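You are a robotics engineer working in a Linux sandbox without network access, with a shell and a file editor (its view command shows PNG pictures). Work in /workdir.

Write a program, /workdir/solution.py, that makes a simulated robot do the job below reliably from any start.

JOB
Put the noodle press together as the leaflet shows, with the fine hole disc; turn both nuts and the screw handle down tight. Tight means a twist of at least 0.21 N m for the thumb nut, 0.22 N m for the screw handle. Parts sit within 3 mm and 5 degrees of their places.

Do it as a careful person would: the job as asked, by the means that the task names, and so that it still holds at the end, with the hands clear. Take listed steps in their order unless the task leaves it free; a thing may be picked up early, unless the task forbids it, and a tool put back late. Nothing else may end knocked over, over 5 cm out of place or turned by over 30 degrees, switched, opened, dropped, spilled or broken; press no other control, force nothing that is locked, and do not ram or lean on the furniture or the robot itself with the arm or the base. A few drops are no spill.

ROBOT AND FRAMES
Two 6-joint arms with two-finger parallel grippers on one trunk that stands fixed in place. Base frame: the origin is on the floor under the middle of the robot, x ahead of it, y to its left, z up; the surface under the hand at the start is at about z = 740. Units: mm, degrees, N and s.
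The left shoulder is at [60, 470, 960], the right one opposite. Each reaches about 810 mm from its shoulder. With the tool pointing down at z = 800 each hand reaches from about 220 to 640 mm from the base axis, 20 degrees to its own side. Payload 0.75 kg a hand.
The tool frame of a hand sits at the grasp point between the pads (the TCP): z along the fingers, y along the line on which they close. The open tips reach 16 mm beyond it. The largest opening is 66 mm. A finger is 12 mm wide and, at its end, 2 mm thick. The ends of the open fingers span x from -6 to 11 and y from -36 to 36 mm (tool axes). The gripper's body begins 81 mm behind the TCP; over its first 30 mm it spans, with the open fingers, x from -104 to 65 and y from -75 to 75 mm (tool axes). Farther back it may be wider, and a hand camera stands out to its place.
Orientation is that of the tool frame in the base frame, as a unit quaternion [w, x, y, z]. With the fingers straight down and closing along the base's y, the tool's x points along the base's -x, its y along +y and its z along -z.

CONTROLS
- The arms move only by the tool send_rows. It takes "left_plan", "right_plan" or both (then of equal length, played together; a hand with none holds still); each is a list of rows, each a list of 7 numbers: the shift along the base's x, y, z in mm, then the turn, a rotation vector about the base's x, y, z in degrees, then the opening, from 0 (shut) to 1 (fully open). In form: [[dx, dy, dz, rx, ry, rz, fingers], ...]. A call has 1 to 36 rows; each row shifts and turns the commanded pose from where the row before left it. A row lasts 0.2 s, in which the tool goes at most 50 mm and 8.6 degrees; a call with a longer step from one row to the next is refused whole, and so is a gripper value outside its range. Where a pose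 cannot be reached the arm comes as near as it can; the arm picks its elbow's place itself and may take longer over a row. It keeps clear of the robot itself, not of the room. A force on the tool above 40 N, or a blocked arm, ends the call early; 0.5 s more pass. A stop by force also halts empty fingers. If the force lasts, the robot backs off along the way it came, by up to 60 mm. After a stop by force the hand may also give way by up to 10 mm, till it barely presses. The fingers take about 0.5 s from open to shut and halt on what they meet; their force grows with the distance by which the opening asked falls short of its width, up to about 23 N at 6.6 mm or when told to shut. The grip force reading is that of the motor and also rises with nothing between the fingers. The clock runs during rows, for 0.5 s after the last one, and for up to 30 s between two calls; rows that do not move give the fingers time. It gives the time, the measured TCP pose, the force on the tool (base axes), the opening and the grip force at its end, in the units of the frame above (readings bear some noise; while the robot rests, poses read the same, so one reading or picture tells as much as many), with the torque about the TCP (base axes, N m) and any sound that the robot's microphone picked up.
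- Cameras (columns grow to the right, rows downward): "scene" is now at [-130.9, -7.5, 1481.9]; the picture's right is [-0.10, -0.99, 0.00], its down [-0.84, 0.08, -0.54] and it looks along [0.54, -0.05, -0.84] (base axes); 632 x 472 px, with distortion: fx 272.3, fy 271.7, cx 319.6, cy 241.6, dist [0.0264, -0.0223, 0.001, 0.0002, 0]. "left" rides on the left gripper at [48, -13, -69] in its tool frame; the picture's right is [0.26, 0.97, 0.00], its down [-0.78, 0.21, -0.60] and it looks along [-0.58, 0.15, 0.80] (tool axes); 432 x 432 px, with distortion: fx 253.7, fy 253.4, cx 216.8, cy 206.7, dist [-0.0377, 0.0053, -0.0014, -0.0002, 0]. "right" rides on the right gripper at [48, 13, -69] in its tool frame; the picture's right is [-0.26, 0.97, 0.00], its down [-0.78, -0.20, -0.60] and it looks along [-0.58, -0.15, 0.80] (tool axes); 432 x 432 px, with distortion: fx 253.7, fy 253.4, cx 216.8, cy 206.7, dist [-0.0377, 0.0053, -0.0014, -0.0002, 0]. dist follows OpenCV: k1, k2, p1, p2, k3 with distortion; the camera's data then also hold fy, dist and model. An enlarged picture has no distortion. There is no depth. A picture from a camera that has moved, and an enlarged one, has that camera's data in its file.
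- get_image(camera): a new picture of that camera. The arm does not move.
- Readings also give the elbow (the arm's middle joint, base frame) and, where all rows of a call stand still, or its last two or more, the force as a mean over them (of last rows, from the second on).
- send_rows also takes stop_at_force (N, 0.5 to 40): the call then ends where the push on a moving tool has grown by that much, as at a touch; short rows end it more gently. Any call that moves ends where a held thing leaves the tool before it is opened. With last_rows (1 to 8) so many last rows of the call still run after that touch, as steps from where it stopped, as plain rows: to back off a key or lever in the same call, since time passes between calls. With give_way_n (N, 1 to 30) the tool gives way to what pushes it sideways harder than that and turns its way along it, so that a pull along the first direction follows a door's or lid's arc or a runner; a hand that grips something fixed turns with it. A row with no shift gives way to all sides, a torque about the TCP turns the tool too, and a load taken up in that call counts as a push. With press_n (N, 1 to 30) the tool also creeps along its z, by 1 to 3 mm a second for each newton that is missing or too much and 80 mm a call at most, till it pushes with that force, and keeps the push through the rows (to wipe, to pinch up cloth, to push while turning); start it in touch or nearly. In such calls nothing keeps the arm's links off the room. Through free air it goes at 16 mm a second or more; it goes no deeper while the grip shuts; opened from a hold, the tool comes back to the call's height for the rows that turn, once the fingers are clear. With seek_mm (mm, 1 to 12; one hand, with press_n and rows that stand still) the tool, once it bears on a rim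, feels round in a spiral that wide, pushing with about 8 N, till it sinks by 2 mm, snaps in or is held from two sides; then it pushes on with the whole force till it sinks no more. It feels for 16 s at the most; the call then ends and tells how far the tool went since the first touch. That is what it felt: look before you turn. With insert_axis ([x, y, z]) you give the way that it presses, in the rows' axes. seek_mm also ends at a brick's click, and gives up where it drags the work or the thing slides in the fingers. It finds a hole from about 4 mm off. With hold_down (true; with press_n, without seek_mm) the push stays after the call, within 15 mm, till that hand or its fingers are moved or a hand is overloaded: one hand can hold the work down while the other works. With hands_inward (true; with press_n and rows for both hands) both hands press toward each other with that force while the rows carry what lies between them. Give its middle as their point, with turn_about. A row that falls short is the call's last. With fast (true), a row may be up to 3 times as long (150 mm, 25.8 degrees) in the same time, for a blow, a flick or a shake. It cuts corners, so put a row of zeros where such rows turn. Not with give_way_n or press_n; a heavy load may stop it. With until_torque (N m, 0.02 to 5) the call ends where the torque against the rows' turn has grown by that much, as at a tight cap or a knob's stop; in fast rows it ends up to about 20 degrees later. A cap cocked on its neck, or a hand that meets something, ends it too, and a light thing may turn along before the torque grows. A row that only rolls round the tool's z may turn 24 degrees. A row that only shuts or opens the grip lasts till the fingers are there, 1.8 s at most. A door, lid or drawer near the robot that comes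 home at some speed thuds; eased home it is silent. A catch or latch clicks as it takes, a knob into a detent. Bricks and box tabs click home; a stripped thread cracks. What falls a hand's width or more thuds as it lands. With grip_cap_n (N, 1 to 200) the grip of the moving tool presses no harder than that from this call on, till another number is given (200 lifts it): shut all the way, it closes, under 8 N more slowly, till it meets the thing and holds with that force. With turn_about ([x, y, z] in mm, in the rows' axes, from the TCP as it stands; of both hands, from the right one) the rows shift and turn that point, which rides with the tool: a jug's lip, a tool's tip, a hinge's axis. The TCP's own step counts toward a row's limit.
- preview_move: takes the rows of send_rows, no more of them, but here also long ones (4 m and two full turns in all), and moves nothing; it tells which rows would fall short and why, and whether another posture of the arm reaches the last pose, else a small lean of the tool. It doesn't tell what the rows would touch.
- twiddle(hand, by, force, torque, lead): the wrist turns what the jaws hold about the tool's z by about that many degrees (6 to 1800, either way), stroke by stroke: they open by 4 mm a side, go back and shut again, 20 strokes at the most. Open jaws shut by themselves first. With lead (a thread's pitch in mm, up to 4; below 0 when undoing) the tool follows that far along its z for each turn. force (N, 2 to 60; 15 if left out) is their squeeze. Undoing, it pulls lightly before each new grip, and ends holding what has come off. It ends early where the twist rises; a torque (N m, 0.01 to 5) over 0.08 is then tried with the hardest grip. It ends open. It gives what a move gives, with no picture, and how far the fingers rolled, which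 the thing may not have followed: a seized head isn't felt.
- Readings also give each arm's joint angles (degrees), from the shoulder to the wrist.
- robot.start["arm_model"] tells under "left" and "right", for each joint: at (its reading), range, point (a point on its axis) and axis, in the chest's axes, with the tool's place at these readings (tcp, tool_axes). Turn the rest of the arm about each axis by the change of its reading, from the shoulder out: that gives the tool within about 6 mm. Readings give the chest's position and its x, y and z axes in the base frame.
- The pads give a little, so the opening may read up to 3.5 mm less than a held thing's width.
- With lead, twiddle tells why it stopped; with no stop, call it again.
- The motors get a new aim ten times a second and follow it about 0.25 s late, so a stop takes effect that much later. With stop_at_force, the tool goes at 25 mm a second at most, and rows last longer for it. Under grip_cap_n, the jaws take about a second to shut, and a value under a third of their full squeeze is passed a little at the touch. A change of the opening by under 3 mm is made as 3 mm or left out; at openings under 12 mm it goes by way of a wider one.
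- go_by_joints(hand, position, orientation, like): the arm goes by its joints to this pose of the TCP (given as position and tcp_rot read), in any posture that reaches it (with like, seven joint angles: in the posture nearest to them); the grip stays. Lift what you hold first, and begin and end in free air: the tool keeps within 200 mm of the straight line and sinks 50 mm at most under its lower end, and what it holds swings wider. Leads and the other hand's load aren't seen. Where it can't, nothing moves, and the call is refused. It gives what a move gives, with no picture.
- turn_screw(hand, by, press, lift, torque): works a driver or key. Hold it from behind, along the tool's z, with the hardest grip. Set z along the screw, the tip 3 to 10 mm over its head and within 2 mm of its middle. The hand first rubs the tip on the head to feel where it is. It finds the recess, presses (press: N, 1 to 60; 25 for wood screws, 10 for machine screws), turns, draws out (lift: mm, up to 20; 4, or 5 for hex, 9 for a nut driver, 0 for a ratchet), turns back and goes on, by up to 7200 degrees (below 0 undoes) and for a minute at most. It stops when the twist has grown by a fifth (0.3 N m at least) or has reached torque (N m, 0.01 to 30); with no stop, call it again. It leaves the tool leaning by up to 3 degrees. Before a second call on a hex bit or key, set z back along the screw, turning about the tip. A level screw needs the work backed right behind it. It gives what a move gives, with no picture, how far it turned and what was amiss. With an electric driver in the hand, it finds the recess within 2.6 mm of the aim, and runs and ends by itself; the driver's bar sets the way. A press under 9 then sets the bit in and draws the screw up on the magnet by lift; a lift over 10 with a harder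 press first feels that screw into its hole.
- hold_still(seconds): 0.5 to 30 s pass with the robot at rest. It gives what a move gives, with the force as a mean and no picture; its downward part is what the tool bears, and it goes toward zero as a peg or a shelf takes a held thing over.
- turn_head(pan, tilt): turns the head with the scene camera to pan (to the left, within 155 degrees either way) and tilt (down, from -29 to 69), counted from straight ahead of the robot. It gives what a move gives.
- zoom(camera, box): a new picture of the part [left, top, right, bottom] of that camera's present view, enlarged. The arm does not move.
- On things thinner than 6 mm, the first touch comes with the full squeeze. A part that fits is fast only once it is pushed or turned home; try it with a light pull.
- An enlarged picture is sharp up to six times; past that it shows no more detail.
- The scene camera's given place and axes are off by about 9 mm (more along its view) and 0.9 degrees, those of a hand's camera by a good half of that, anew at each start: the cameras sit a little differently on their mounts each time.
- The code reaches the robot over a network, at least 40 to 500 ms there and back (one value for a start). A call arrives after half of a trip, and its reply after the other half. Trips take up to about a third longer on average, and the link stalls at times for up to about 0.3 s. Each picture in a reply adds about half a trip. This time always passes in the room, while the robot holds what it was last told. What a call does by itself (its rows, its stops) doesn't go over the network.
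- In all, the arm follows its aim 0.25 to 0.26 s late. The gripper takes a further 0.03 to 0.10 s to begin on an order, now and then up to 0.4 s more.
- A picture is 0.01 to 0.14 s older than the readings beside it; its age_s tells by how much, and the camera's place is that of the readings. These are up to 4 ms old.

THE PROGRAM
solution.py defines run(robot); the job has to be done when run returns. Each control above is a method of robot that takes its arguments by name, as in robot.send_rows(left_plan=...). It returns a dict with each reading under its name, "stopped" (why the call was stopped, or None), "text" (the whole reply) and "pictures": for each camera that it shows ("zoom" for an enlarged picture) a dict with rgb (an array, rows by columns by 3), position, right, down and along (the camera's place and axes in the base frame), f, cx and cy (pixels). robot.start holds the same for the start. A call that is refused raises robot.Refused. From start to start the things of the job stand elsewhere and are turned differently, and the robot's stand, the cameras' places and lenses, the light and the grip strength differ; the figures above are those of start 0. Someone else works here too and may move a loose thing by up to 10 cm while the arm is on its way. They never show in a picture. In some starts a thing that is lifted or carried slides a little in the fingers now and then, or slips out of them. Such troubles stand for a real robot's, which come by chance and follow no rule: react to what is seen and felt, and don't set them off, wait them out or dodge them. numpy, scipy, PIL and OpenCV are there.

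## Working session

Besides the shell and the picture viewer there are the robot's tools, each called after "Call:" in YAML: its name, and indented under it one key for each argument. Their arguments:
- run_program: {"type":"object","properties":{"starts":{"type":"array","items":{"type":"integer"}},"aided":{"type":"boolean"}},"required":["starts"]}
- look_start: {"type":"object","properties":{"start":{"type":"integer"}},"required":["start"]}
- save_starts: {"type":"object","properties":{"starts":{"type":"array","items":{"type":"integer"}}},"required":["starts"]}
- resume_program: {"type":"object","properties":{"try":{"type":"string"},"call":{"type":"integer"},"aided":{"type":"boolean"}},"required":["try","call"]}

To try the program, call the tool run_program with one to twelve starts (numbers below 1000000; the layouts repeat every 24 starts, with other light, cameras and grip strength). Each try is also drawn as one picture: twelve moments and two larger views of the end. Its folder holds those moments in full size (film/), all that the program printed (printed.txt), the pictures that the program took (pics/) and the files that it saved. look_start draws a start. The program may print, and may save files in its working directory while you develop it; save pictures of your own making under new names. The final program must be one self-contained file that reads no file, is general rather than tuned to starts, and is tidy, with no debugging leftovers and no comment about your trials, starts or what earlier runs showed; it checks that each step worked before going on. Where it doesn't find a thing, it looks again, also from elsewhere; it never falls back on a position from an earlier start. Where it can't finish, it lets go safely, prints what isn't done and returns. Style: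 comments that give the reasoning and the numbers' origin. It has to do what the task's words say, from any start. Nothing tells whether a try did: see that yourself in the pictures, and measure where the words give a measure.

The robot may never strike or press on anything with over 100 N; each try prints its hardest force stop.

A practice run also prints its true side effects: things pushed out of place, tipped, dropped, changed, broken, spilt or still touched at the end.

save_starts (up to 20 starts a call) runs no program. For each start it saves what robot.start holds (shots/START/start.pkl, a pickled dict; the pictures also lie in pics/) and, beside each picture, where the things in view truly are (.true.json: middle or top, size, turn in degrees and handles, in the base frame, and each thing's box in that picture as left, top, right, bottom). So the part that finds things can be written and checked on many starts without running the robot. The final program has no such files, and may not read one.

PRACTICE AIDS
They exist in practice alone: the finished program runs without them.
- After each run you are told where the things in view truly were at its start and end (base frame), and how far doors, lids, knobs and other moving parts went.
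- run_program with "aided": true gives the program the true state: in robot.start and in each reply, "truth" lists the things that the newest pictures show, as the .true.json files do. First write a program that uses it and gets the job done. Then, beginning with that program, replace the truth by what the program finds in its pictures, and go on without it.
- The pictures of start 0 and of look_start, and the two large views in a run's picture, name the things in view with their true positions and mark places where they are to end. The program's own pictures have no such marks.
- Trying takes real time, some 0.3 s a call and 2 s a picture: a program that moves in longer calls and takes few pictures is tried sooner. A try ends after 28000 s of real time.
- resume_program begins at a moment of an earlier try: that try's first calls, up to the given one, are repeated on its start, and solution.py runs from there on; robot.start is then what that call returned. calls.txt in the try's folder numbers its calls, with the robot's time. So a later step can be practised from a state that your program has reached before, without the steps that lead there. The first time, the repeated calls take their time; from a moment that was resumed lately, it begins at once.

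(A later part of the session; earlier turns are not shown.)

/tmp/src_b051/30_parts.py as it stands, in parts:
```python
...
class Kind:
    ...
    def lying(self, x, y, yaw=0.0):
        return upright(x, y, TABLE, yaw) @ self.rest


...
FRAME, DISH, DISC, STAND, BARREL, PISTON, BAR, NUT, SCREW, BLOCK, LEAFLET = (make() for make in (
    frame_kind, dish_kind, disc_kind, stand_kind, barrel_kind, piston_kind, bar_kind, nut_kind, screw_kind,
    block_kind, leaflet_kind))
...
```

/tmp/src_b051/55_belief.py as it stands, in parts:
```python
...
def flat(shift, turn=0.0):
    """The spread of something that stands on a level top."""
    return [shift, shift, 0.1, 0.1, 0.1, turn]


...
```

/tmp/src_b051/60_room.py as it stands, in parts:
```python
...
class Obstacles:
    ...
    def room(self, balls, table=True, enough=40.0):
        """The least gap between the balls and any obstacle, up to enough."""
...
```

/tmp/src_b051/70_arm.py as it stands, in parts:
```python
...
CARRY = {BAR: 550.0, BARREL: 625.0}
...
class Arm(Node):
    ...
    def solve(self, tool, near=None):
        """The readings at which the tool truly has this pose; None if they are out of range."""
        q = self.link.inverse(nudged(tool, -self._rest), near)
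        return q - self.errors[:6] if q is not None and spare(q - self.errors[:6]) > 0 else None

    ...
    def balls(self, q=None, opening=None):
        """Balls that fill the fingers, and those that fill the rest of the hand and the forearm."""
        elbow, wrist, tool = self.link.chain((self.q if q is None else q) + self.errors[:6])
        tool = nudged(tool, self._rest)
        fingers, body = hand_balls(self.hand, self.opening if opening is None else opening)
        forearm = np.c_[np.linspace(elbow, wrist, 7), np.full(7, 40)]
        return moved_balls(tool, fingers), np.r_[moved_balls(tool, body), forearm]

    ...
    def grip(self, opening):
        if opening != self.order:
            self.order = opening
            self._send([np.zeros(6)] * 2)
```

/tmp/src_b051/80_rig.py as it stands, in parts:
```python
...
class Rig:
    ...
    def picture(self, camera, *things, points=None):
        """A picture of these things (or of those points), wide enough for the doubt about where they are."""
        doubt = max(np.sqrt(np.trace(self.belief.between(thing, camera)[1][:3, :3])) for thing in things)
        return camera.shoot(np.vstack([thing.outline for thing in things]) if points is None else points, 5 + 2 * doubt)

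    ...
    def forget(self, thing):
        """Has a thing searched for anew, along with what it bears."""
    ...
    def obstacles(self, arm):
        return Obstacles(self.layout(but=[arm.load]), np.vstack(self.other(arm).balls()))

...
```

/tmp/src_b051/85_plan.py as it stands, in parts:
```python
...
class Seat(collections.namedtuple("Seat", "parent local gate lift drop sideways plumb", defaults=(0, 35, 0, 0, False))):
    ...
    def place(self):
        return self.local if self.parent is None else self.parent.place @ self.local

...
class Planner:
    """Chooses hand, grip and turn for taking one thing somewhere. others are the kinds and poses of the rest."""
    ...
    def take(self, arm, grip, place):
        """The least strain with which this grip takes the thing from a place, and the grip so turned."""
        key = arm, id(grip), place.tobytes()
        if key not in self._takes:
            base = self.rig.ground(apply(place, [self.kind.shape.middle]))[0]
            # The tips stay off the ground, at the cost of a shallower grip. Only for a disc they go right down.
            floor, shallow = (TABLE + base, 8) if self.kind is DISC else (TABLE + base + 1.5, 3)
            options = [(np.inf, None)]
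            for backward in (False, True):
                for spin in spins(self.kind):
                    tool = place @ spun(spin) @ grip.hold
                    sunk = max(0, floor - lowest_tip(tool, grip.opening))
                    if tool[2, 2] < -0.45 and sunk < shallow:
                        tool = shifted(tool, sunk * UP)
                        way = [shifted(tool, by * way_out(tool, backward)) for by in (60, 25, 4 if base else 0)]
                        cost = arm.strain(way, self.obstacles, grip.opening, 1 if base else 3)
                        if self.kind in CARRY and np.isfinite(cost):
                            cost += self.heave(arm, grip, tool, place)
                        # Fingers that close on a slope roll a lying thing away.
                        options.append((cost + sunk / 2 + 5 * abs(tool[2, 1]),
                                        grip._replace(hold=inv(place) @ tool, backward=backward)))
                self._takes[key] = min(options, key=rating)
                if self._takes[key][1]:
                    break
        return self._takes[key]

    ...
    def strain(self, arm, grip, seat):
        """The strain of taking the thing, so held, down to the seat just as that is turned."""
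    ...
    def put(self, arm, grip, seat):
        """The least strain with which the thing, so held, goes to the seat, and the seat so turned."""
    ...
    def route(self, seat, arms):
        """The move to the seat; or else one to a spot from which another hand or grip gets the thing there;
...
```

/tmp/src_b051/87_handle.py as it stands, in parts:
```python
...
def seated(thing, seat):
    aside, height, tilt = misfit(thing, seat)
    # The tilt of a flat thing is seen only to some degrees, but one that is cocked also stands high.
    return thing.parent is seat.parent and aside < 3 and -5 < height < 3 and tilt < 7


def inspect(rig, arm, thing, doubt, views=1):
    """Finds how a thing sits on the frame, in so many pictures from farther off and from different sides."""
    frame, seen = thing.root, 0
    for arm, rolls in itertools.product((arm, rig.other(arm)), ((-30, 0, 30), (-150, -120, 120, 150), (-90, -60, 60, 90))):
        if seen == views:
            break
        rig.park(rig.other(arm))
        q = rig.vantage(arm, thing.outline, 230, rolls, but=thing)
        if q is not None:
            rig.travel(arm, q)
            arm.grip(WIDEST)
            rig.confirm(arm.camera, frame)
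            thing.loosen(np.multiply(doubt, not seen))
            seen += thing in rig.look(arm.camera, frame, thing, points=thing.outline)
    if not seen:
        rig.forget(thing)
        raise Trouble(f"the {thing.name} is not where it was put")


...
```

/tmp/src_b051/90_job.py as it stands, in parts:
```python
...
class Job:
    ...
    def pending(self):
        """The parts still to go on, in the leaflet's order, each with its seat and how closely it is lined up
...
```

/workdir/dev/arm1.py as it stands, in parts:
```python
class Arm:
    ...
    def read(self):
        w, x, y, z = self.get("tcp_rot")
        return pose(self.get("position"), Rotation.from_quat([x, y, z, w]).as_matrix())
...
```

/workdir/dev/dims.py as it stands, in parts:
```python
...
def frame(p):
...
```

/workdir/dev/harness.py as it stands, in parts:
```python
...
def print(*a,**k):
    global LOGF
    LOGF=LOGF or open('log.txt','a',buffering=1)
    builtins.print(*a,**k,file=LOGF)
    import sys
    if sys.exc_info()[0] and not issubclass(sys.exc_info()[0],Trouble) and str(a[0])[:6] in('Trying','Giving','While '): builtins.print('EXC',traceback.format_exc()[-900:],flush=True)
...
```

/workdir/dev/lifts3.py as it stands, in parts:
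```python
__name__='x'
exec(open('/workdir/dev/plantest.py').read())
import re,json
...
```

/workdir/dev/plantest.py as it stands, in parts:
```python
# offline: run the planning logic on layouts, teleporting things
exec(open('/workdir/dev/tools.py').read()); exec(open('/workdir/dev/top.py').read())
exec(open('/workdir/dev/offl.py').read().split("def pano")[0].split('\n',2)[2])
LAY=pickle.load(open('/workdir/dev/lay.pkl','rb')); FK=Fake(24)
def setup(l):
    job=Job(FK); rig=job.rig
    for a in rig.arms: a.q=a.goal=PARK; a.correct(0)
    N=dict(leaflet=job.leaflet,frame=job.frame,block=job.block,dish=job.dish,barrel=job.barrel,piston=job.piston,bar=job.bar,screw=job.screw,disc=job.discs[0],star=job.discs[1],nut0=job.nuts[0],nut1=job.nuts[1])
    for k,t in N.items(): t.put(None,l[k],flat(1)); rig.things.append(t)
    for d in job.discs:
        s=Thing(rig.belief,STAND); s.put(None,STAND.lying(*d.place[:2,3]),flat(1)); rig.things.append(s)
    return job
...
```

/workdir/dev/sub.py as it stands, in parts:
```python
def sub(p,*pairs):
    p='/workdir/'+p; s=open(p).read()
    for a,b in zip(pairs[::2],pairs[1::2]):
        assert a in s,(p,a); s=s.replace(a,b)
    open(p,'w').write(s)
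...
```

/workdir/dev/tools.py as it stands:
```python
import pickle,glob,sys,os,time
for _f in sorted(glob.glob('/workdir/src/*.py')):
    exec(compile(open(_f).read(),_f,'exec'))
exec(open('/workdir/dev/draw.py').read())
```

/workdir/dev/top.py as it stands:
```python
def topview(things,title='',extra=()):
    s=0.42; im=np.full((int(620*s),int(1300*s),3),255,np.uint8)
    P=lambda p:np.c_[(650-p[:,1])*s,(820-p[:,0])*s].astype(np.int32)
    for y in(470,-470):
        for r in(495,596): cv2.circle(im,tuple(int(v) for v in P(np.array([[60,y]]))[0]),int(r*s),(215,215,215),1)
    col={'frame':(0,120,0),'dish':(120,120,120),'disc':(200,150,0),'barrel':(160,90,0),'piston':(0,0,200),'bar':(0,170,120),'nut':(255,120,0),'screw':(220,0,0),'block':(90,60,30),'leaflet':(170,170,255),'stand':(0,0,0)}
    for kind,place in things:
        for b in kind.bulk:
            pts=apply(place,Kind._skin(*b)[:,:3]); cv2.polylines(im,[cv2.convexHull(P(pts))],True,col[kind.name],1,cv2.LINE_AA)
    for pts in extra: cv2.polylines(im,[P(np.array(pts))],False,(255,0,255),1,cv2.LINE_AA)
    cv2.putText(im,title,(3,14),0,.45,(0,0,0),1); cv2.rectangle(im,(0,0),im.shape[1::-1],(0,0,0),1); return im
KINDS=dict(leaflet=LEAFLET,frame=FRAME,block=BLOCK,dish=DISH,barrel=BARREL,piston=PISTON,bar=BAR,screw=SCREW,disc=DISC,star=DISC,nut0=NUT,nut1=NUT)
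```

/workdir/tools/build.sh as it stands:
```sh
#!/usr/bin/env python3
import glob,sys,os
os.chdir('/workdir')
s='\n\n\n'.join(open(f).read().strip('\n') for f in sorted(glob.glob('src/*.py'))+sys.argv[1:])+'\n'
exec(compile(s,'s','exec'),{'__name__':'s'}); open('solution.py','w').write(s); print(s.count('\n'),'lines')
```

View /tmp/a.png

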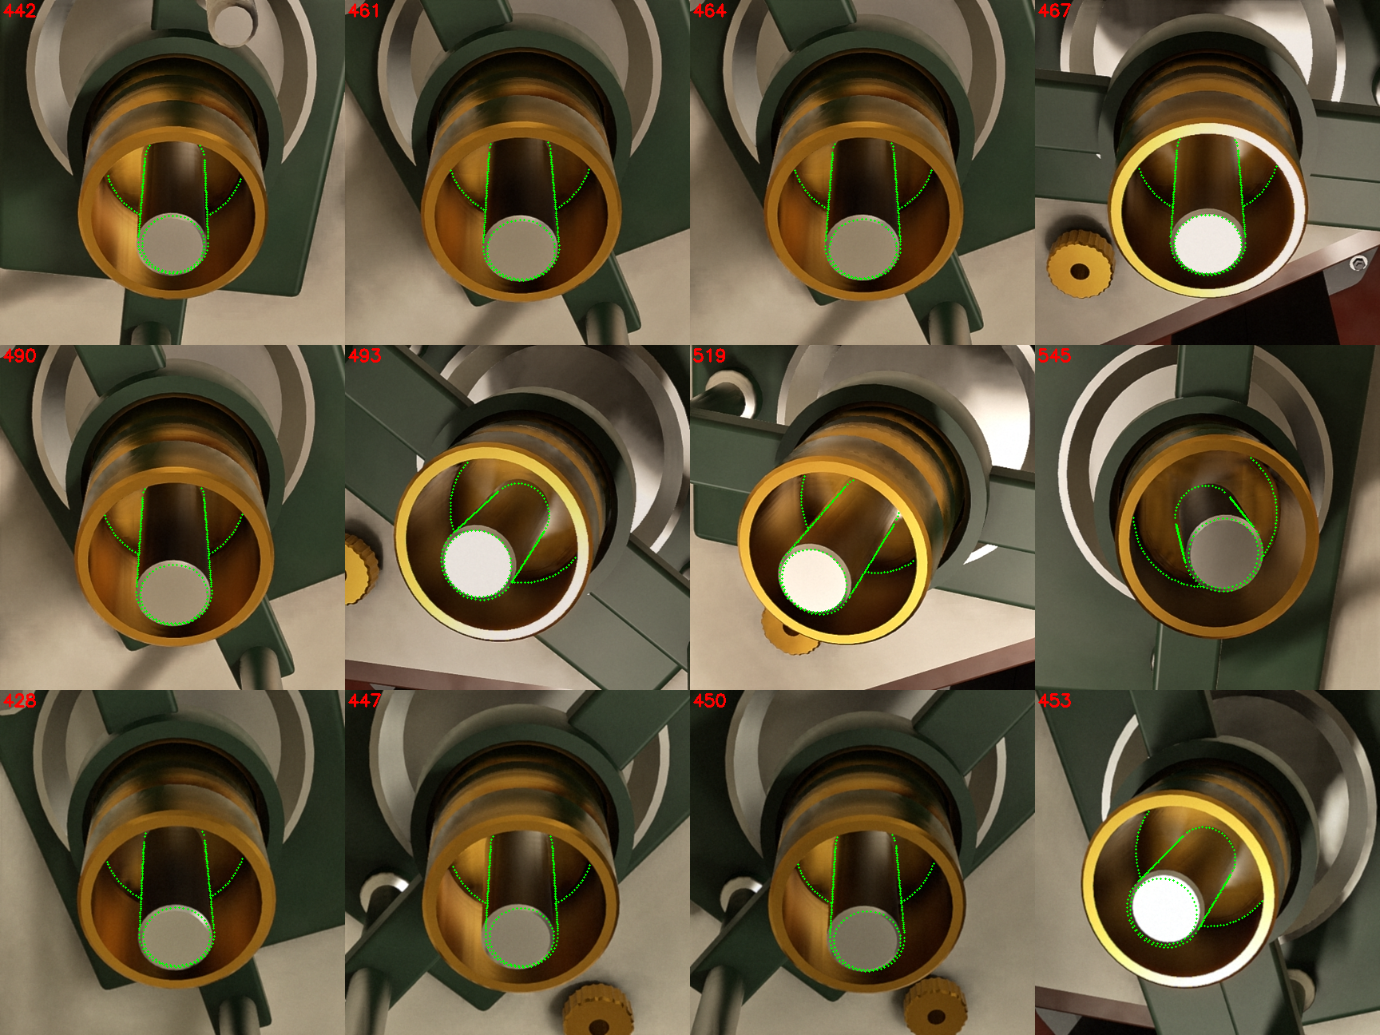

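```bash
cd /workdir && python3 - <<'E'
import cv2,numpy as np
ns=[458,460,465,470,472,473,475,481,483,490,492,498,511,516,526,527,528,531,537,556]
t=[]
for n in ns:
    im=cv2.resize(cv2.imread('runs/051_start19/pics/%03d_zoom.png'%n),(276,276),interpolation=cv2.INTER_AREA); cv2.putText(im,str(n),(3,16),0,.6,(0,0,255),2); t.append(im)
cv2.imwrite('/tmp/a.png',np.vstack([np.hstack(t[i:i+5]) for i in range(0,20,5)]))
E
```

```text
(no output)
```

View /tmp/a.png

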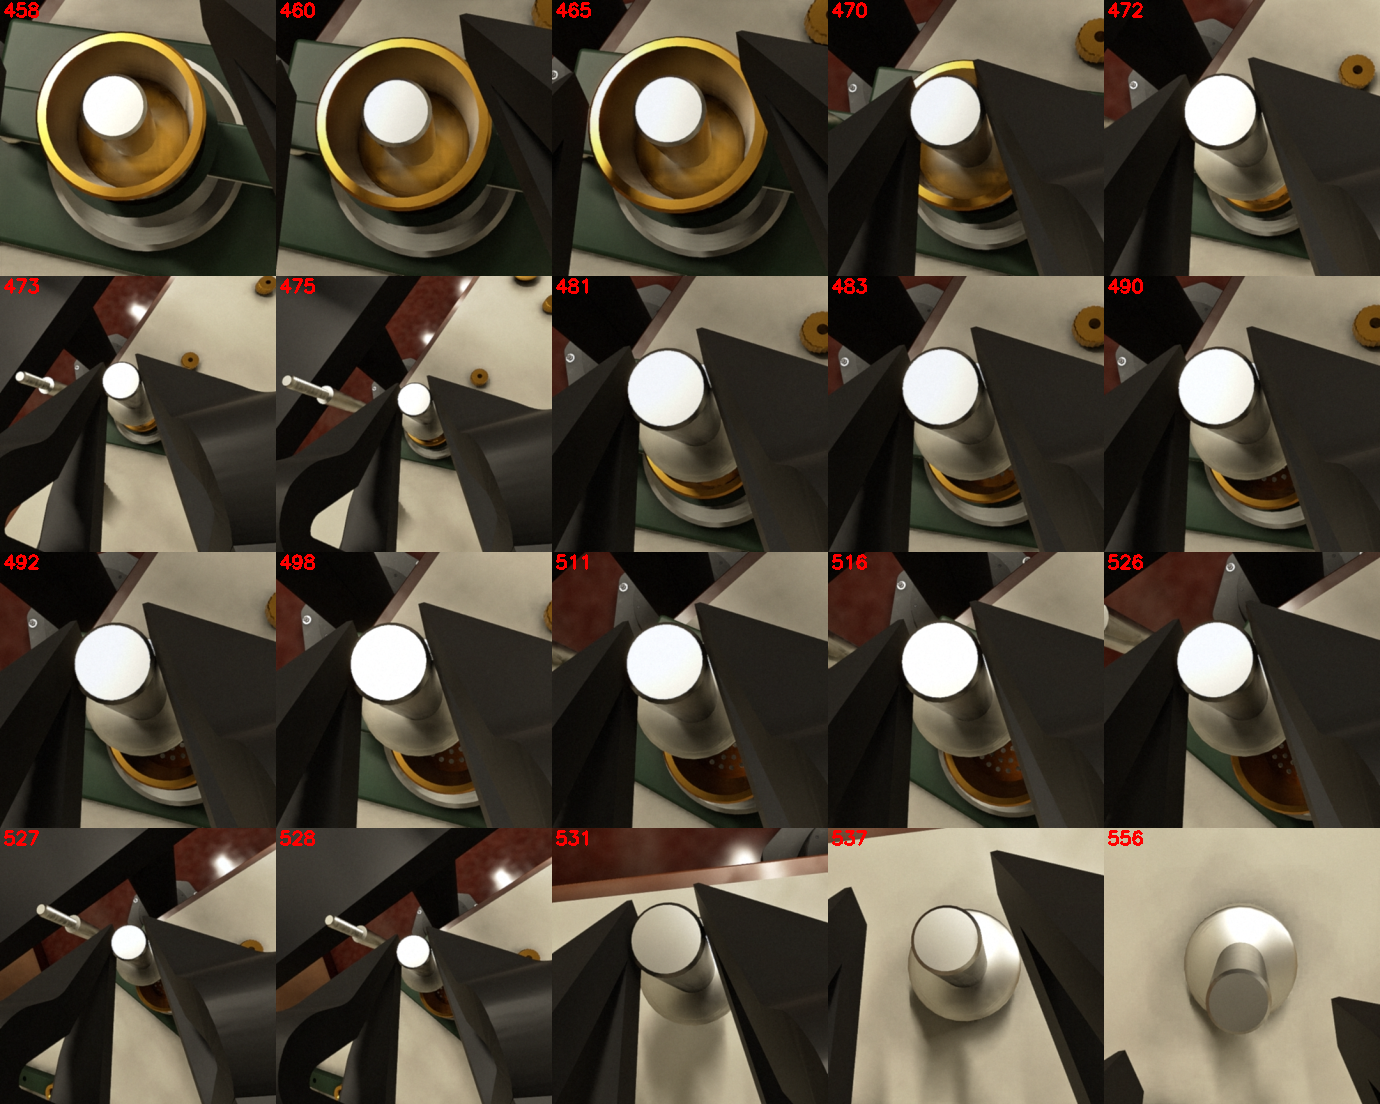

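```bash
cd /workdir && python3 - <<'E'
exec(open('dev/sub.py').read())
sub('src/85_plan.py',
'''                        cost = arm.strain(way, self.obstacles, grip.opening, 1 if base else 3)
                        if self.kind in CARRY''',
'''                        cost = arm.strain(way, self.obstacles, grip.opening, least)
                        if np.isfinite(cost):  # a tall neighbour may fit between the open fingers, but not the shut ones
                            cost = max(cost, arm.strain(way, self.obstacles, grip.width, least))
                        if self.kind in CARRY''',
'''            options = [(np.inf, None)]
            for backward in (False, True):''',
'''            options, least = [(np.inf, None)], 1 if base else 3
            for backward in (False, True):''')
sub('src/87_handle.py',
'''    # The tilt of a flat thing is seen only to some degrees, but one that is cocked also stands high.
    return thing.parent is seat.parent and aside < 3 and -5 < height < 3 and tilt < 7''',
'''    # The barrel holds the piston true to 0.6 mm, but may itself have moved by its 2.6 mm of play since it was seen.
    most = 6 if thing.kind is PISTON else 3
    # The tilt of a flat thing is seen only to some degrees, but one that is cocked also stands high.
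    return thing.parent is seat.parent and aside < most and -5 < height < most and tilt < 7''')
sub('src/88_thread.py',
'''        if not seen:
            rig.forget(thing)''',
'''        # The edges round a bare stud can pass for a nut, so empty fingers count for more than the picture.
        if not seen or arm.opening < thread.grip.width / 2:
            rig.forget(thing)''')
E
diff -r src /tmp/src_b051; cat > dev/shut.py <<'E'
__name__='x'; exec(open('/workdir/dev/plantest.py').read())
import collections
job=setup(LAY[0]); rig=job.rig; nut=job.nuts[1]; arm=rig.arms[1]
rig.things=[job.frame,job.block,nut]; job.frame.put(None,FRAME.lying(455,-232,-150),flat(1))
seat=job.pending()[6][1]; nut.put(None,NUT.lying(353,-395),flat(1)); out=[]
for d in (37,42,50):
  for a in range(0,360,45):
    job.block.put(None,BLOCK.lying(353+d*np.cos(np.radians(a)),-395+d*np.sin(np.radians(a)),a+8),flat(1))
    P=Planner(rig,nut); m=P.route(seat,[arm])
    if not m: out.append('%d/%d NONE'%(d,a)); continue
    q=m.arm.solve(nut.place@m.grip.hold)
    out.append('%d/%d %s%.1f'%(d,a,'' if m.seat.parent else 'via ',P.obstacles.room(m.arm.balls(q,m.grip.width)[0],table=False)))
print('; '.join(out))
E
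echo NEW; python3 dev/shut.py; sed 's#/workdir/src/#/tmp/src_b051/#' dev/tools.py > /tmp/tools_old.py; sed 's#/workdir/dev/tools.py#/tmp/tools_old.py#' dev/plantest.py > /tmp/plantest_old.py; sed 's#/workdir/dev/plantest.py#/tmp/plantest_old.py#' dev/shut.py > /tmp/shut_old.py; echo OLD; python3 /tmp/shut_old.py
```

```text
diff -r src/85_plan.py /tmp/src_b051/85_plan.py
155c155
<             options, least = [(np.inf, None)], 1 if base else 3
---
>             options = [(np.inf, None)]
163,165c163
<                         cost = arm.strain(way, self.obstacles, grip.opening, least)
<                         if np.isfinite(cost):  # a tall neighbour may fit between the open fingers, but not the shut ones
<                             cost = max(cost, arm.strain(way, self.obstacles, grip.width, least))
---
>                         cost = arm.strain(way, self.obstacles, grip.opening, 1 if base else 3)
diff -r src/87_handle.py /tmp/src_b051/87_handle.py
146,147d145
<     # The barrel holds the piston true to 0.6 mm, but may itself have moved by its 2.6 mm of play since it was seen.
<     most = 6 if thing.kind is PISTON else 3
149c147
<     return thing.parent is seat.parent and aside < most and -5 < height < most and tilt < 7
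---
>     return thing.parent is seat.parent and aside < 3 and -5 < height < 3 and tilt < 7
diff -r src/88_thread.py /tmp/src_b051/88_thread.py
82,83c82
<         # The edges round a bare stud can pass for a nut, so empty fingers count for more than the picture.
<         if not seen or arm.opening < thread.grip.width / 2:
---
>         if not seen:
NEW
37/0 via 6.8; 37/45 via 8.5; 37/90 via 6.8; 37/135 via 8.5; 37/180 via 6.8; 37/225 via 8.5; 37/270 via 6.4; 37/315 via 8.5; 42/0 6.5; 42/45 4.6; 42/90 6.5; 42/135 4.6; 42/180 6.5; 42/225 4.6; 42/270 6.5; 42/315 4.6; 50/0 9.1; 50/45 9.1; 50/90 11.8; 50/135 9.8; 50/180 11.8; 50/225 9.8; 50/270 9.1; 50/315 9.8
OLD
37/0 0.8; 37/45 1.1; 37/90 2.9; 37/135 1.1; 37/180 2.9; 37/225 1.0; 37/270 2.9; 37/315 1.1; 42/0 3.6; 42/45 2.6; 42/90 6.5; 42/135 4.2; 42/180 6.5; 42/225 4.2; 42/270 3.6; 42/315 2.6; 50/0 9.1; 50/45 6.4; 50/90 11.8; 50/135 9.8; 50/180 11.8; 50/225 9.8; 50/270 9.1; 50/315 6.4
```

```bash
cd /workdir
(timeout 560 python3 dev/plantest.py $(seq 0 27) > /tmp/pt_new.txt 2>&1 &) ; timeout 560 python3 /tmp/plantest_old.py $(seq 0 27) > /tmp/pt_old.txt 2>&1; sleep 15; wc -l /tmp/pt_new.txt /tmp/pt_old.txt; diff <(sed -E 's/^([0-9]+) [0-9]+s/\1/' /tmp/pt_old.txt) <(sed -E 's/^([0-9]+) [0-9]+s/\1/' /tmp/pt_new.txt) | cut -c1-330; echo; cut -c1-60 /tmp/pt_new.txt; ls runs | sed 's/.*start//' | sort -n | uniq | tr '\n' ' '
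```

```text
   3 /tmp/pt_new.txt
   3 /tmp/pt_old.txt
   6 total

0 163s [] first nut>449,-315 r2; HAUL right 180 turn -47 c11
1 210s [] piston>505,-455 r2; HAUL right 220 turn 69 c17; di
2 113s [] piston>450,-385 r2; screw>508,-533 r2; HAUL right 
0 1 2 3 4 5 6 7 8 9 10 11 12 13 14 15 16 17 18 19 20 21 24 25 26 27 28 29 30 31 32 33 34 35 48 49 50 51 52 54 55 56 57 58 72 73 74 77 79 98 101 120 121 123 124 125 126 127 128 129 130 131 144 145 146 147 148 149 150 151 152 153 154 155 168 169 170 171 172 173 174 175 176 177 178 179 194 197 200 203 
```

```bash
cd /workdir && export OMP_NUM_THREADS=1 OPENBLAS_NUM_THREADS=1; (timeout 550 python3 dev/plantest.py 3 4 5 6 7 > /tmp/pt_a.txt 2>&1 &) ; timeout 550 python3 dev/plantest.py 8 9 10 11 12 > /tmp/pt_b.txt 2>&1; sleep 20; cat /tmp/pt_a.txt /tmp/pt_b.txt | cut -c1-300
```

```text
3 341s [] barrel>334,420 l2; HAUL left 190 turn 2 c10; dish l8/t44; (re 7); disc l3; barrel l2; piston>330,70 r4; piston l3; bar>394,0 r6; bar l3; first nut>324,70 r3; first nut l1; second nut l2; screw>407,72 r3; screw l2; (re 7)
4 114s [] barrel>458,-420 r2; HAUL right 180 turn -17 c9; dish>414,70 l13; dish r9/t44; (re 7); disc l6; barrel r2; piston r3; bar r1; first nut r2; second nut r2; screw r1; (re 7)
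5 65s [] barrel>438,560 l3; HAUL left 40 turn -10 c4; dish l8/t44; (re 7); disc l3; barrel l2; piston l3; bar>394,0 r13; bar l2; first nut l2; second nut>324,140 l4; second nut l2; screw>406,72 r3; screw l2; (re 7)
8 116s [] first nut>344,-455 r2; HAUL right 200 turn -16 c12; dish>380,105 l13; dish r9/t44; (re 7); disc l5; barrel l5; piston r3; bar r1; first nut r1; second nut r2; screw r1; (re 7)
9 173s [] dish>430,420 l6; HAUL left 190 turn -26 c10; dish l8/t44; (re 7); disc l3; barrel l2; piston l4; bar>359,0 r4; bar l2; first nut>324,0 r3; first nut l2; second nut>324,0 r3; second nut l1; screw l3; (re 7)
10 95s [] piston>401,-455 r2; screw>481,-608 r8; HAUL right 170 turn 0 c11; dish l10/t49; (re 7); disc l6; barrel l5; piston r3; bar r2; first nut r3; second nut r2; screw r1; (re 7)
11 34s [] dish l8/t44; (re 7); disc l3; barrel l2; piston>280,35 r4; piston l3; bar>310,35 r4; bar l2; first nut>309,105 r4; first nut l1; second nut l2; screw>274,115 r3; screw l2; (re 7)
12 121s [] bar>484,-490 r2; second nut>519,-350 r2; HAUL right 150 turn 2 c10; dish>415,140 l13; dish r10/t44; (re 7); disc>284,0 l5; disc r3; barrel r2; piston r3; bar r1; first nut r1; second nut r2; screw r2; (re 7)
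```

```bash
cd /workdir && tools/build.sh && python3 tools/names.py 2>&1 | tail -5; diff solution.py /tmp/solution_051.py; cp solution.py /tmp/solution_053.py; rm -rf /tmp/src_b053; cp -r src /tmp/src_b053; pgrep -fa plantest
```

```text
2996 lines
unused local move in layout_after
unused local there in pinch
unused local pads in look_at_load
unused local blockers in look_at_load
unused local height in set_down
1815c1815
<             options, least = [(np.inf, None)], 1 if base else 3
---
>             options = [(np.inf, None)]
1823,1825c1823
<                         cost = arm.strain(way, self.obstacles, grip.opening, least)
<                         if np.isfinite(cost):  # a tall neighbour may fit between the open fingers, but not the shut ones
<                             cost = max(cost, arm.strain(way, self.obstacles, grip.width, least))
---
>                         cost = arm.strain(way, self.obstacles, grip.opening, 1 if base else 3)
2256,2257d2253
<     # The barrel holds the piston true to 0.6 mm, but may itself have moved by its 2.6 mm of play since it was seen.
<     most = 6 if thing.kind is PISTON else 3
2259c2255
<     return thing.parent is seat.parent and aside < most and -5 < height < most and tilt < 7
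---
>     return thing.parent is seat.parent and aside < 3 and -5 < height < 3 and tilt < 7
2587,2588c2583
<         # The edges round a bare stud can pass for a nut, so empty fingers count for more than the picture.
<         if not seen or arm.opening < thread.grip.width / 2:
---
>         if not seen:
```

Call:
run_program:
  starts: [22,23,39,41,42,43,44,45,243,249]

```text
start 22: the program ran to its end; ended at 1876 s after 985 calls; force stops 1, the hardest at 40 N; side effects: none; picture: runs/053_start22/film.png
truly, at the start (base frame, mm): press frame middle [470.0, 3.0, 850.0], turned -88.0 degrees; catch dish middle [514.0, 305.0, 748.0], turned -18.0 degrees; fine hole disc middle [358.0, 296.0, 753.0], turned -95.0 degrees; press barrel middle [590.0, 84.0, 770.0], turned 146.0 degrees; press piston middle [415.0, -151.0, 777.0], turned 178.0 degrees; cross bar middle [587.0, -69.0, 751.0], turned -99.0 degrees; thumb nut middle [382.0, -265.0, 748.0], turned -86.0 degrees; thumb nut middle [361.0, 25.0, 748.0], turned -20.0 degrees; screw handle middle [318.0, -169.0, 752.0], turned 40.0 degrees; star disc middle [350.0, 190.0, 753.0], turned -90.0 degrees
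truly, at the end (base frame, mm): press frame middle [377.0, -135.0, 850.0], turned -126.0 degrees; catch dish middle [376.0, -135.0, 762.0], turned 31.0 degrees; fine hole disc middle [378.0, -135.0, 816.0], turned 81.0 degrees; press barrel middle [377.0, -136.0, 848.0], turned 147.0 degrees; press piston middle [377.0, -137.0, 855.0], turned 139.0 degrees; cross bar middle [377.0, -136.0, 941.0], turned 55.0 degrees; thumb nut middle [333.0, -196.0, 952.0], turned -149.0 degrees; thumb nut middle [421.0, -74.0, 952.0], turned -175.0 degrees; screw handle middle [377.0, -136.0, 945.0], turned 82.0 degrees
Trying again, as the right hand met something.
Trying again, as the right hand met something.
Trying again, as a thing slipped out of the fingers.
The press is put together, and the nuts and the screw are tight.

start 23: the program ran to its end; ended at 1649 s after 944 calls; force stops 0; side effects: none; picture: runs/053_start23/film.png
truly, at the start (base frame, mm): press frame middle [572.0, 20.0, 850.0], turned -98.0 degrees; catch dish middle [634.0, 308.0, 748.0], turned -113.0 degrees; fine hole disc middle [397.0, 342.0, 753.0], turned -93.0 degrees; press barrel middle [389.0, 47.0, 770.0], turned 102.0 degrees; press piston middle [432.0, -213.0, 777.0], turned 75.0 degrees; cross bar middle [517.0, -334.0, 751.0], turned 85.0 degrees; thumb nut middle [617.0, -174.0, 748.0], turned -120.0 degrees; thumb nut middle [501.0, -133.0, 748.0], turned 173.0 degrees; screw handle middle [654.0, -320.0, 752.0], turned -32.0 degrees; star disc middle [400.0, 240.0, 753.0], turned -90.0 degrees
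truly, at the end (base frame, mm): press frame middle [376.0, -141.0, 850.0], turned -146.0 degrees; catch dish middle [376.0, -140.0, 762.0], turned -93.0 degrees; fine hole disc middle [377.0, -141.0, 816.0], turned 63.0 degrees; press barrel middle [377.0, -141.0, 848.0], turned 47.0 degrees; press piston middle [378.0, -141.0, 855.0], turned 66.0 degrees; cross bar middle [377.0, -142.0, 941.0], turned 34.0 degrees; thumb nut middle [314.0, -182.0, 952.0], turned -120.0 degrees; thumb nut middle [439.0, -99.0, 952.0], turned -144.0 degrees; screw handle middle [377.0, -142.0, 945.0], turned 82.0 degrees; star disc middle [400.0, 240.0, 753.0], turned -90.0 degrees
Trying again, as a thing slipped out of the fingers.
The press is put together, and the nuts and the screw are tight.

start 39: the program ran to its end; ended at 1530 s after 867 calls; force stops 0; side effects: none; picture: runs/053_start39/film.png
truly, at the start (base frame, mm): press frame middle [474.0, -214.0, 850.0], turned -159.0 degrees; catch dish middle [460.0, 262.0, 748.0], turned 24.0 degrees; fine hole disc middle [345.0, 183.0, 753.0], turned -86.0 degrees; press barrel middle [407.0, -5.0, 770.0], turned 163.0 degrees; press piston middle [312.0, -154.0, 777.0], turned 47.0 degrees; cross bar middle [503.0, -405.0, 751.0], turned 165.0 degrees; thumb nut middle [306.0, -240.0, 748.0], turned -75.0 degrees; thumb nut middle [353.0, -395.0, 748.0], turned -154.0 degrees; screw handle middle [444.0, -509.0, 752.0], turned -79.0 degrees; star disc middle [350.0, 90.0, 753.0], turned -90.0 degrees
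truly, at the end (base frame, mm): press frame middle [451.0, -239.0, 850.0], turned -147.0 degrees; catch dish middle [452.0, -240.0, 762.0], turned -81.0 degrees; fine hole disc middle [450.0, -239.0, 816.0], turned -20.0 degrees; press barrel middle [451.0, -240.0, 848.0], turned 114.0 degrees; press piston middle [452.0, -241.0, 855.0], turned 14.0 degrees; cross bar middle [451.0, -240.0, 941.0], turned -147.0 degrees; thumb nut middle [388.0, -281.0, 952.0], turned 166.0 degrees; thumb nut middle [514.0, -198.0, 952.0], turned -87.0 degrees; screw handle middle [451.0, -240.0, 945.0], turned -118.0 degrees
The press is put together, and the nuts and the screw are tight.

start 41: the program ran to its end; ended at 1614 s after 1070 calls; force stops 1, the hardest at 47 N; side effects: none; picture: runs/053_start41/film.png
truly, at the start (base frame, mm): press frame middle [447.0, 191.0, 850.0], turned 178.0 degrees; catch dish middle [405.0, 399.0, 748.0], turned -88.0 degrees; fine hole disc middle [303.0, 434.0, 753.0], turned -93.0 degrees; press barrel middle [515.0, 343.0, 770.0], turned -77.0 degrees; press piston middle [304.0, 268.0, 777.0], turned -166.0 degrees; cross bar middle [451.0, -168.0, 751.0], turned -15.0 degrees; thumb nut middle [570.0, 72.0, 748.0], turned 16.0 degrees; thumb nut middle [415.0, 9.0, 748.0], turned 9.0 degrees; screw handle middle [337.0, -307.0, 752.0], turned -108.0 degrees; star disc middle [300.0, 340.0, 753.0], turned -90.0 degrees; noodle press leaflet middle [743.0, 175.0, 873.0], turned -99.0 degrees
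truly, at the end (base frame, mm): press frame middle [441.0, 221.0, 850.0], turned 158.0 degrees; catch dish middle [442.0, 220.0, 762.0], turned -20.0 degrees; fine hole disc middle [442.0, 221.0, 816.0], turned 152.0 degrees; press barrel middle [442.0, 220.0, 848.0], turned -57.0 degrees; press piston middle [442.0, 219.0, 855.0], turned 127.0 degrees; cross bar middle [440.0, 221.0, 941.0], turned 158.0 degrees; thumb nut middle [372.0, 249.0, 952.0], turned -155.0 degrees; thumb nut middle [511.0, 193.0, 952.0], turned -103.0 degrees; screw handle middle [440.0, 221.0, 945.0], turned -112.0 degrees; star disc middle [300.0, 340.0, 753.0], turned -90.0 degrees
Trying again, as the frame is not where it was.
Trying again, as the right hand met something.
The press is put together, and the nuts and the screw are tight.

start 42: the program ran to its end; ended at 1877 s after 986 calls; force stops 0; side effects: none; picture: runs/053_start42/film.png
truly, at the start (base frame, mm): press frame middle [467.0, 19.0, 850.0], turned -85.0 degrees; catch dish middle [322.0, 87.0, 748.0], turned -6.0 degrees; fine hole disc middle [341.0, 299.0, 753.0], turned -95.0 degrees; press barrel middle [604.0, 22.0, 770.0], turned 41.0 degrees; press piston middle [438.0, -366.0, 777.0], turned -82.0 degrees; cross bar middle [545.0, -341.0, 751.0], turned 98.0 degrees; thumb nut middle [320.0, -44.0, 748.0], turned 22.0 degrees; thumb nut middle [627.0, -261.0, 748.0], turned -177.0 degrees; screw handle middle [464.0, -172.0, 752.0], turned 68.0 degrees; star disc middle [350.0, 190.0, 753.0], turned -90.0 degrees
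truly, at the end (base frame, mm): press frame middle [371.0, -133.0, 850.0], turned -126.0 degrees; catch dish middle [372.0, -133.0, 762.0], turned 64.0 degrees; fine hole disc middle [371.0, -132.0, 816.0], turned 71.0 degrees; press barrel middle [372.0, -134.0, 848.0], turned 50.0 degrees; press piston middle [372.0, -134.0, 855.0], turned -61.0 degrees; cross bar middle [371.0, -133.0, 941.0], turned 54.0 degrees; thumb nut middle [415.0, -72.0, 952.0], turned -55.0 degrees; thumb nut middle [327.0, -194.0, 952.0], turned -66.0 degrees; screw handle middle [371.0, -133.0, 945.0], turned 145.0 degrees
Trying again, as a thing slipped out of the fingers.
Trying again, as a thing slipped out of the fingers.
The press is put together, and the nuts and the screw are tight.

start 43: the program ran to its end; ended at 1556 s after 950 calls; force stops 0; side effects: none; picture: runs/053_start43/film.png
truly, at the start (base frame, mm): press frame middle [511.0, -20.0, 850.0], turned -102.0 degrees; catch dish middle [523.0, 340.0, 748.0], turned 78.0 degrees; fine hole disc middle [350.0, 347.0, 753.0], turned -92.0 degrees; press barrel middle [512.0, 198.0, 770.0], turned -14.0 degrees; press piston middle [318.0, -353.0, 777.0], turned -80.0 degrees; cross bar middle [441.0, -404.0, 751.0], turned -124.0 degrees; thumb nut middle [424.0, 191.0, 748.0], turned -134.0 degrees; thumb nut middle [385.0, 1.0, 748.0], turned 82.0 degrees; screw handle middle [431.0, -245.0, 752.0], turned -10.0 degrees; star disc middle [350.0, 240.0, 753.0], turned -90.0 degrees
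truly, at the end (base frame, mm): press frame middle [361.0, -120.0, 850.0], turned -158.0 degrees; catch dish middle [362.0, -120.0, 762.0], turned 80.0 degrees; fine hole disc middle [361.0, -120.0, 816.0], turned 143.0 degrees; press barrel middle [361.0, -121.0, 848.0], turned -114.0 degrees; press piston middle [362.0, -121.0, 855.0], turned -74.0 degrees; cross bar middle [361.0, -121.0, 941.0], turned -158.0 degrees; thumb nut middle [431.0, -93.0, 952.0], turned -79.0 degrees; thumb nut middle [292.0, -148.0, 952.0], turned 51.0 degrees; screw handle middle [361.0, -121.0, 945.0], turned -33.0 degrees; star disc middle [350.0, 240.0, 753.0], turned -90.0 degrees
Trying again, as a thing slipped out of the fingers.
The press is put together, and the nuts and the screw are tight.

start 44: the program ran to its end; ended at 1751 s after 1036 calls; force stops 0; side effects: none; picture: runs/053_start44/film.png
truly, at the start (base frame, mm): press frame middle [539.0, 12.0, 850.0], turned 99.0 degrees; catch dish middle [596.0, 211.0, 748.0], turned 162.0 degrees; fine hole disc middle [403.0, 233.0, 753.0], turned -80.0 degrees; press barrel middle [421.0, 399.0, 770.0], turned -77.0 degrees; press piston middle [549.0, -180.0, 777.0], turned 16.0 degrees; cross bar middle [615.0, -466.0, 751.0], turned 89.0 degrees; thumb nut middle [381.0, -77.0, 748.0], turned -39.0 degrees; thumb nut middle [352.0, -346.0, 748.0], turned 134.0 degrees; screw handle middle [455.0, -367.0, 752.0], turned 21.0 degrees; star disc middle [400.0, 140.0, 753.0], turned -90.0 degrees
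truly, at the end (base frame, mm): press frame middle [406.0, -173.0, 850.0], turned 58.0 degrees; catch dish middle [406.0, -173.0, 762.0], turned -180.0 degrees; fine hole disc middle [406.0, -173.0, 816.0], turned 87.0 degrees; press barrel middle [406.0, -173.0, 848.0], turned -130.0 degrees; press piston middle [406.0, -174.0, 855.0], turned 29.0 degrees; cross bar middle [406.0, -173.0, 941.0], turned 58.0 degrees; thumb nut middle [446.0, -109.0, 952.0], turned -73.0 degrees; thumb nut middle [366.0, -236.0, 952.0], turned -153.0 degrees; screw handle middle [406.0, -173.0, 945.0], turned 147.0 degrees
Trying again, as a thing slipped out of the fingers.
Trying again, as the first nut is not where it was.
The press is put together, and the nuts and the screw are tight.

start 45: the program ran to its end; ended at 1553 s after 949 calls; force stops 0; side effects: none; picture: runs/053_start45/film.png
truly, at the start (base frame, mm): press frame middle [489.0, 169.0, 850.0], turned 1.0 degrees; catch dish middle [639.0, 502.0, 748.0], turned -18.0 degrees; fine hole disc middle [350.0, 390.0, 753.0], turned -90.0 degrees; press barrel middle [314.0, 112.0, 770.0], turned -43.0 degrees; press piston middle [426.0, -51.0, 777.0], turned -113.0 degrees; cross bar middle [540.0, -257.0, 751.0], turned 173.0 degrees; thumb nut middle [543.0, -145.0, 748.0], turned -146.0 degrees; thumb nut middle [429.0, 51.0, 748.0], turned -44.0 degrees; screw handle middle [624.0, -126.0, 752.0], turned 2.0 degrees; star disc middle [350.0, 290.0, 753.0], turned -90.0 degrees; noodle press leaflet middle [761.0, 211.0, 873.0], turned -91.0 degrees
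truly, at the end (base frame, mm): press frame middle [430.0, 174.0, 850.0], turned -1.0 degrees; catch dish middle [429.0, 173.0, 762.0], turned -31.0 degrees; fine hole disc middle [430.0, 174.0, 816.0], turned -120.0 degrees; press barrel middle [430.0, 174.0, 848.0], turned 66.0 degrees; press piston middle [431.0, 175.0, 855.0], turned -133.0 degrees; cross bar middle [429.0, 173.0, 941.0], turned -1.0 degrees; thumb nut middle [505.0, 172.0, 952.0], turned -146.0 degrees; thumb nut middle [355.0, 175.0, 952.0], turned -50.0 degrees; screw handle middle [429.0, 173.0, 945.0], turned 169.0 degrees; star disc middle [350.0, 290.0, 753.0], turned -90.0 degrees
The press is put together, and the nuts and the screw are tight.

start 243: the program ran to its end; ended at 1577 s after 980 calls; force stops 0; side effects: none; picture: runs/053_start243/film.png
truly, at the start (base frame, mm): press frame middle [455.0, 49.0, 850.0], turned 86.0 degrees; catch dish middle [471.0, 415.0, 748.0], turned 177.0 degrees; fine hole disc middle [350.0, 285.0, 753.0], turned -104.0 degrees; press barrel middle [457.0, 273.0, 770.0], turned -92.0 degrees; press piston middle [628.0, -212.0, 777.0], turned -84.0 degrees; cross bar middle [446.0, -194.0, 751.0], turned -78.0 degrees; thumb nut middle [323.0, -136.0, 748.0], turned 81.0 degrees; thumb nut middle [327.0, -39.0, 748.0], turned -52.0 degrees; screw handle middle [339.0, -240.0, 752.0], turned 17.0 degrees; star disc middle [350.0, 190.0, 753.0], turned -90.0 degrees; noodle press leaflet middle [672.0, 78.0, 873.0], turned -82.0 degrees
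truly, at the end (base frame, mm): press frame middle [449.0, 227.0, 850.0], turned 89.0 degrees; catch dish middle [449.0, 226.0, 762.0], turned -23.0 degrees; fine hole disc middle [449.0, 226.0, 816.0], turned -133.0 degrees; press barrel middle [448.0, 226.0, 848.0], turned -158.0 degrees; press piston middle [447.0, 225.0, 855.0], turned -13.0 degrees; cross bar middle [448.0, 227.0, 941.0], turned 89.0 degrees; thumb nut middle [450.0, 302.0, 952.0], turned 100.0 degrees; thumb nut middle [447.0, 152.0, 952.0], turned -5.0 degrees; screw handle middle [448.0, 227.0, 945.0], turned -123.0 degrees
The press is put together, and the nuts and the screw are tight.

start 249: the program ran to its end; ended at 1892 s after 1214 calls; force stops 5, the hardest at 40 N; side effects: none; picture: runs/053_start249/film.png
truly, at the start (base frame, mm): press frame middle [514.0, 57.0, 850.0], turned -57.0 degrees; catch dish middle [483.0, 297.0, 748.0], turned 82.0 degrees; fine hole disc middle [350.0, 290.0, 753.0], turned -90.0 degrees; press barrel middle [607.0, 240.0, 770.0], turned -119.0 degrees; press piston middle [319.0, -102.0, 777.0], turned -174.0 degrees; cross bar middle [534.0, -236.0, 751.0], turned -99.0 degrees; thumb nut middle [421.0, -231.0, 748.0], turned 79.0 degrees; thumb nut middle [623.0, -307.0, 748.0], turned 156.0 degrees; screw handle middle [426.0, -121.0, 752.0], turned -174.0 degrees; star disc middle [350.0, 190.0, 753.0], turned -90.0 degrees
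truly, at the end (base frame, mm): press frame middle [479.0, 235.0, 850.0], turned -80.0 degrees; catch dish middle [480.0, 235.0, 762.0], turned 164.0 degrees; fine hole disc middle [479.0, 236.0, 816.0], turned -105.0 degrees; press barrel middle [480.0, 235.0, 848.0], turned -142.0 degrees; press piston middle [480.0, 234.0, 855.0], turned -151.0 degrees; cross bar middle [478.0, 236.0, 941.0], turned -80.0 degrees; thumb nut middle [493.0, 162.0, 952.0], turned 94.0 degrees; thumb nut middle [466.0, 309.0, 952.0], turned -102.0 degrees; screw handle middle [478.0, 236.0, 945.0], turned 54.0 degrees
Trying again, as the left hand met something.
Trying again, as the left hand met something.
Trying again, as the left hand met something.
Trying again, as the left hand met something.
Trying again, as the left hand met something.
The press is put together, and the nuts and the screw are tight.
```

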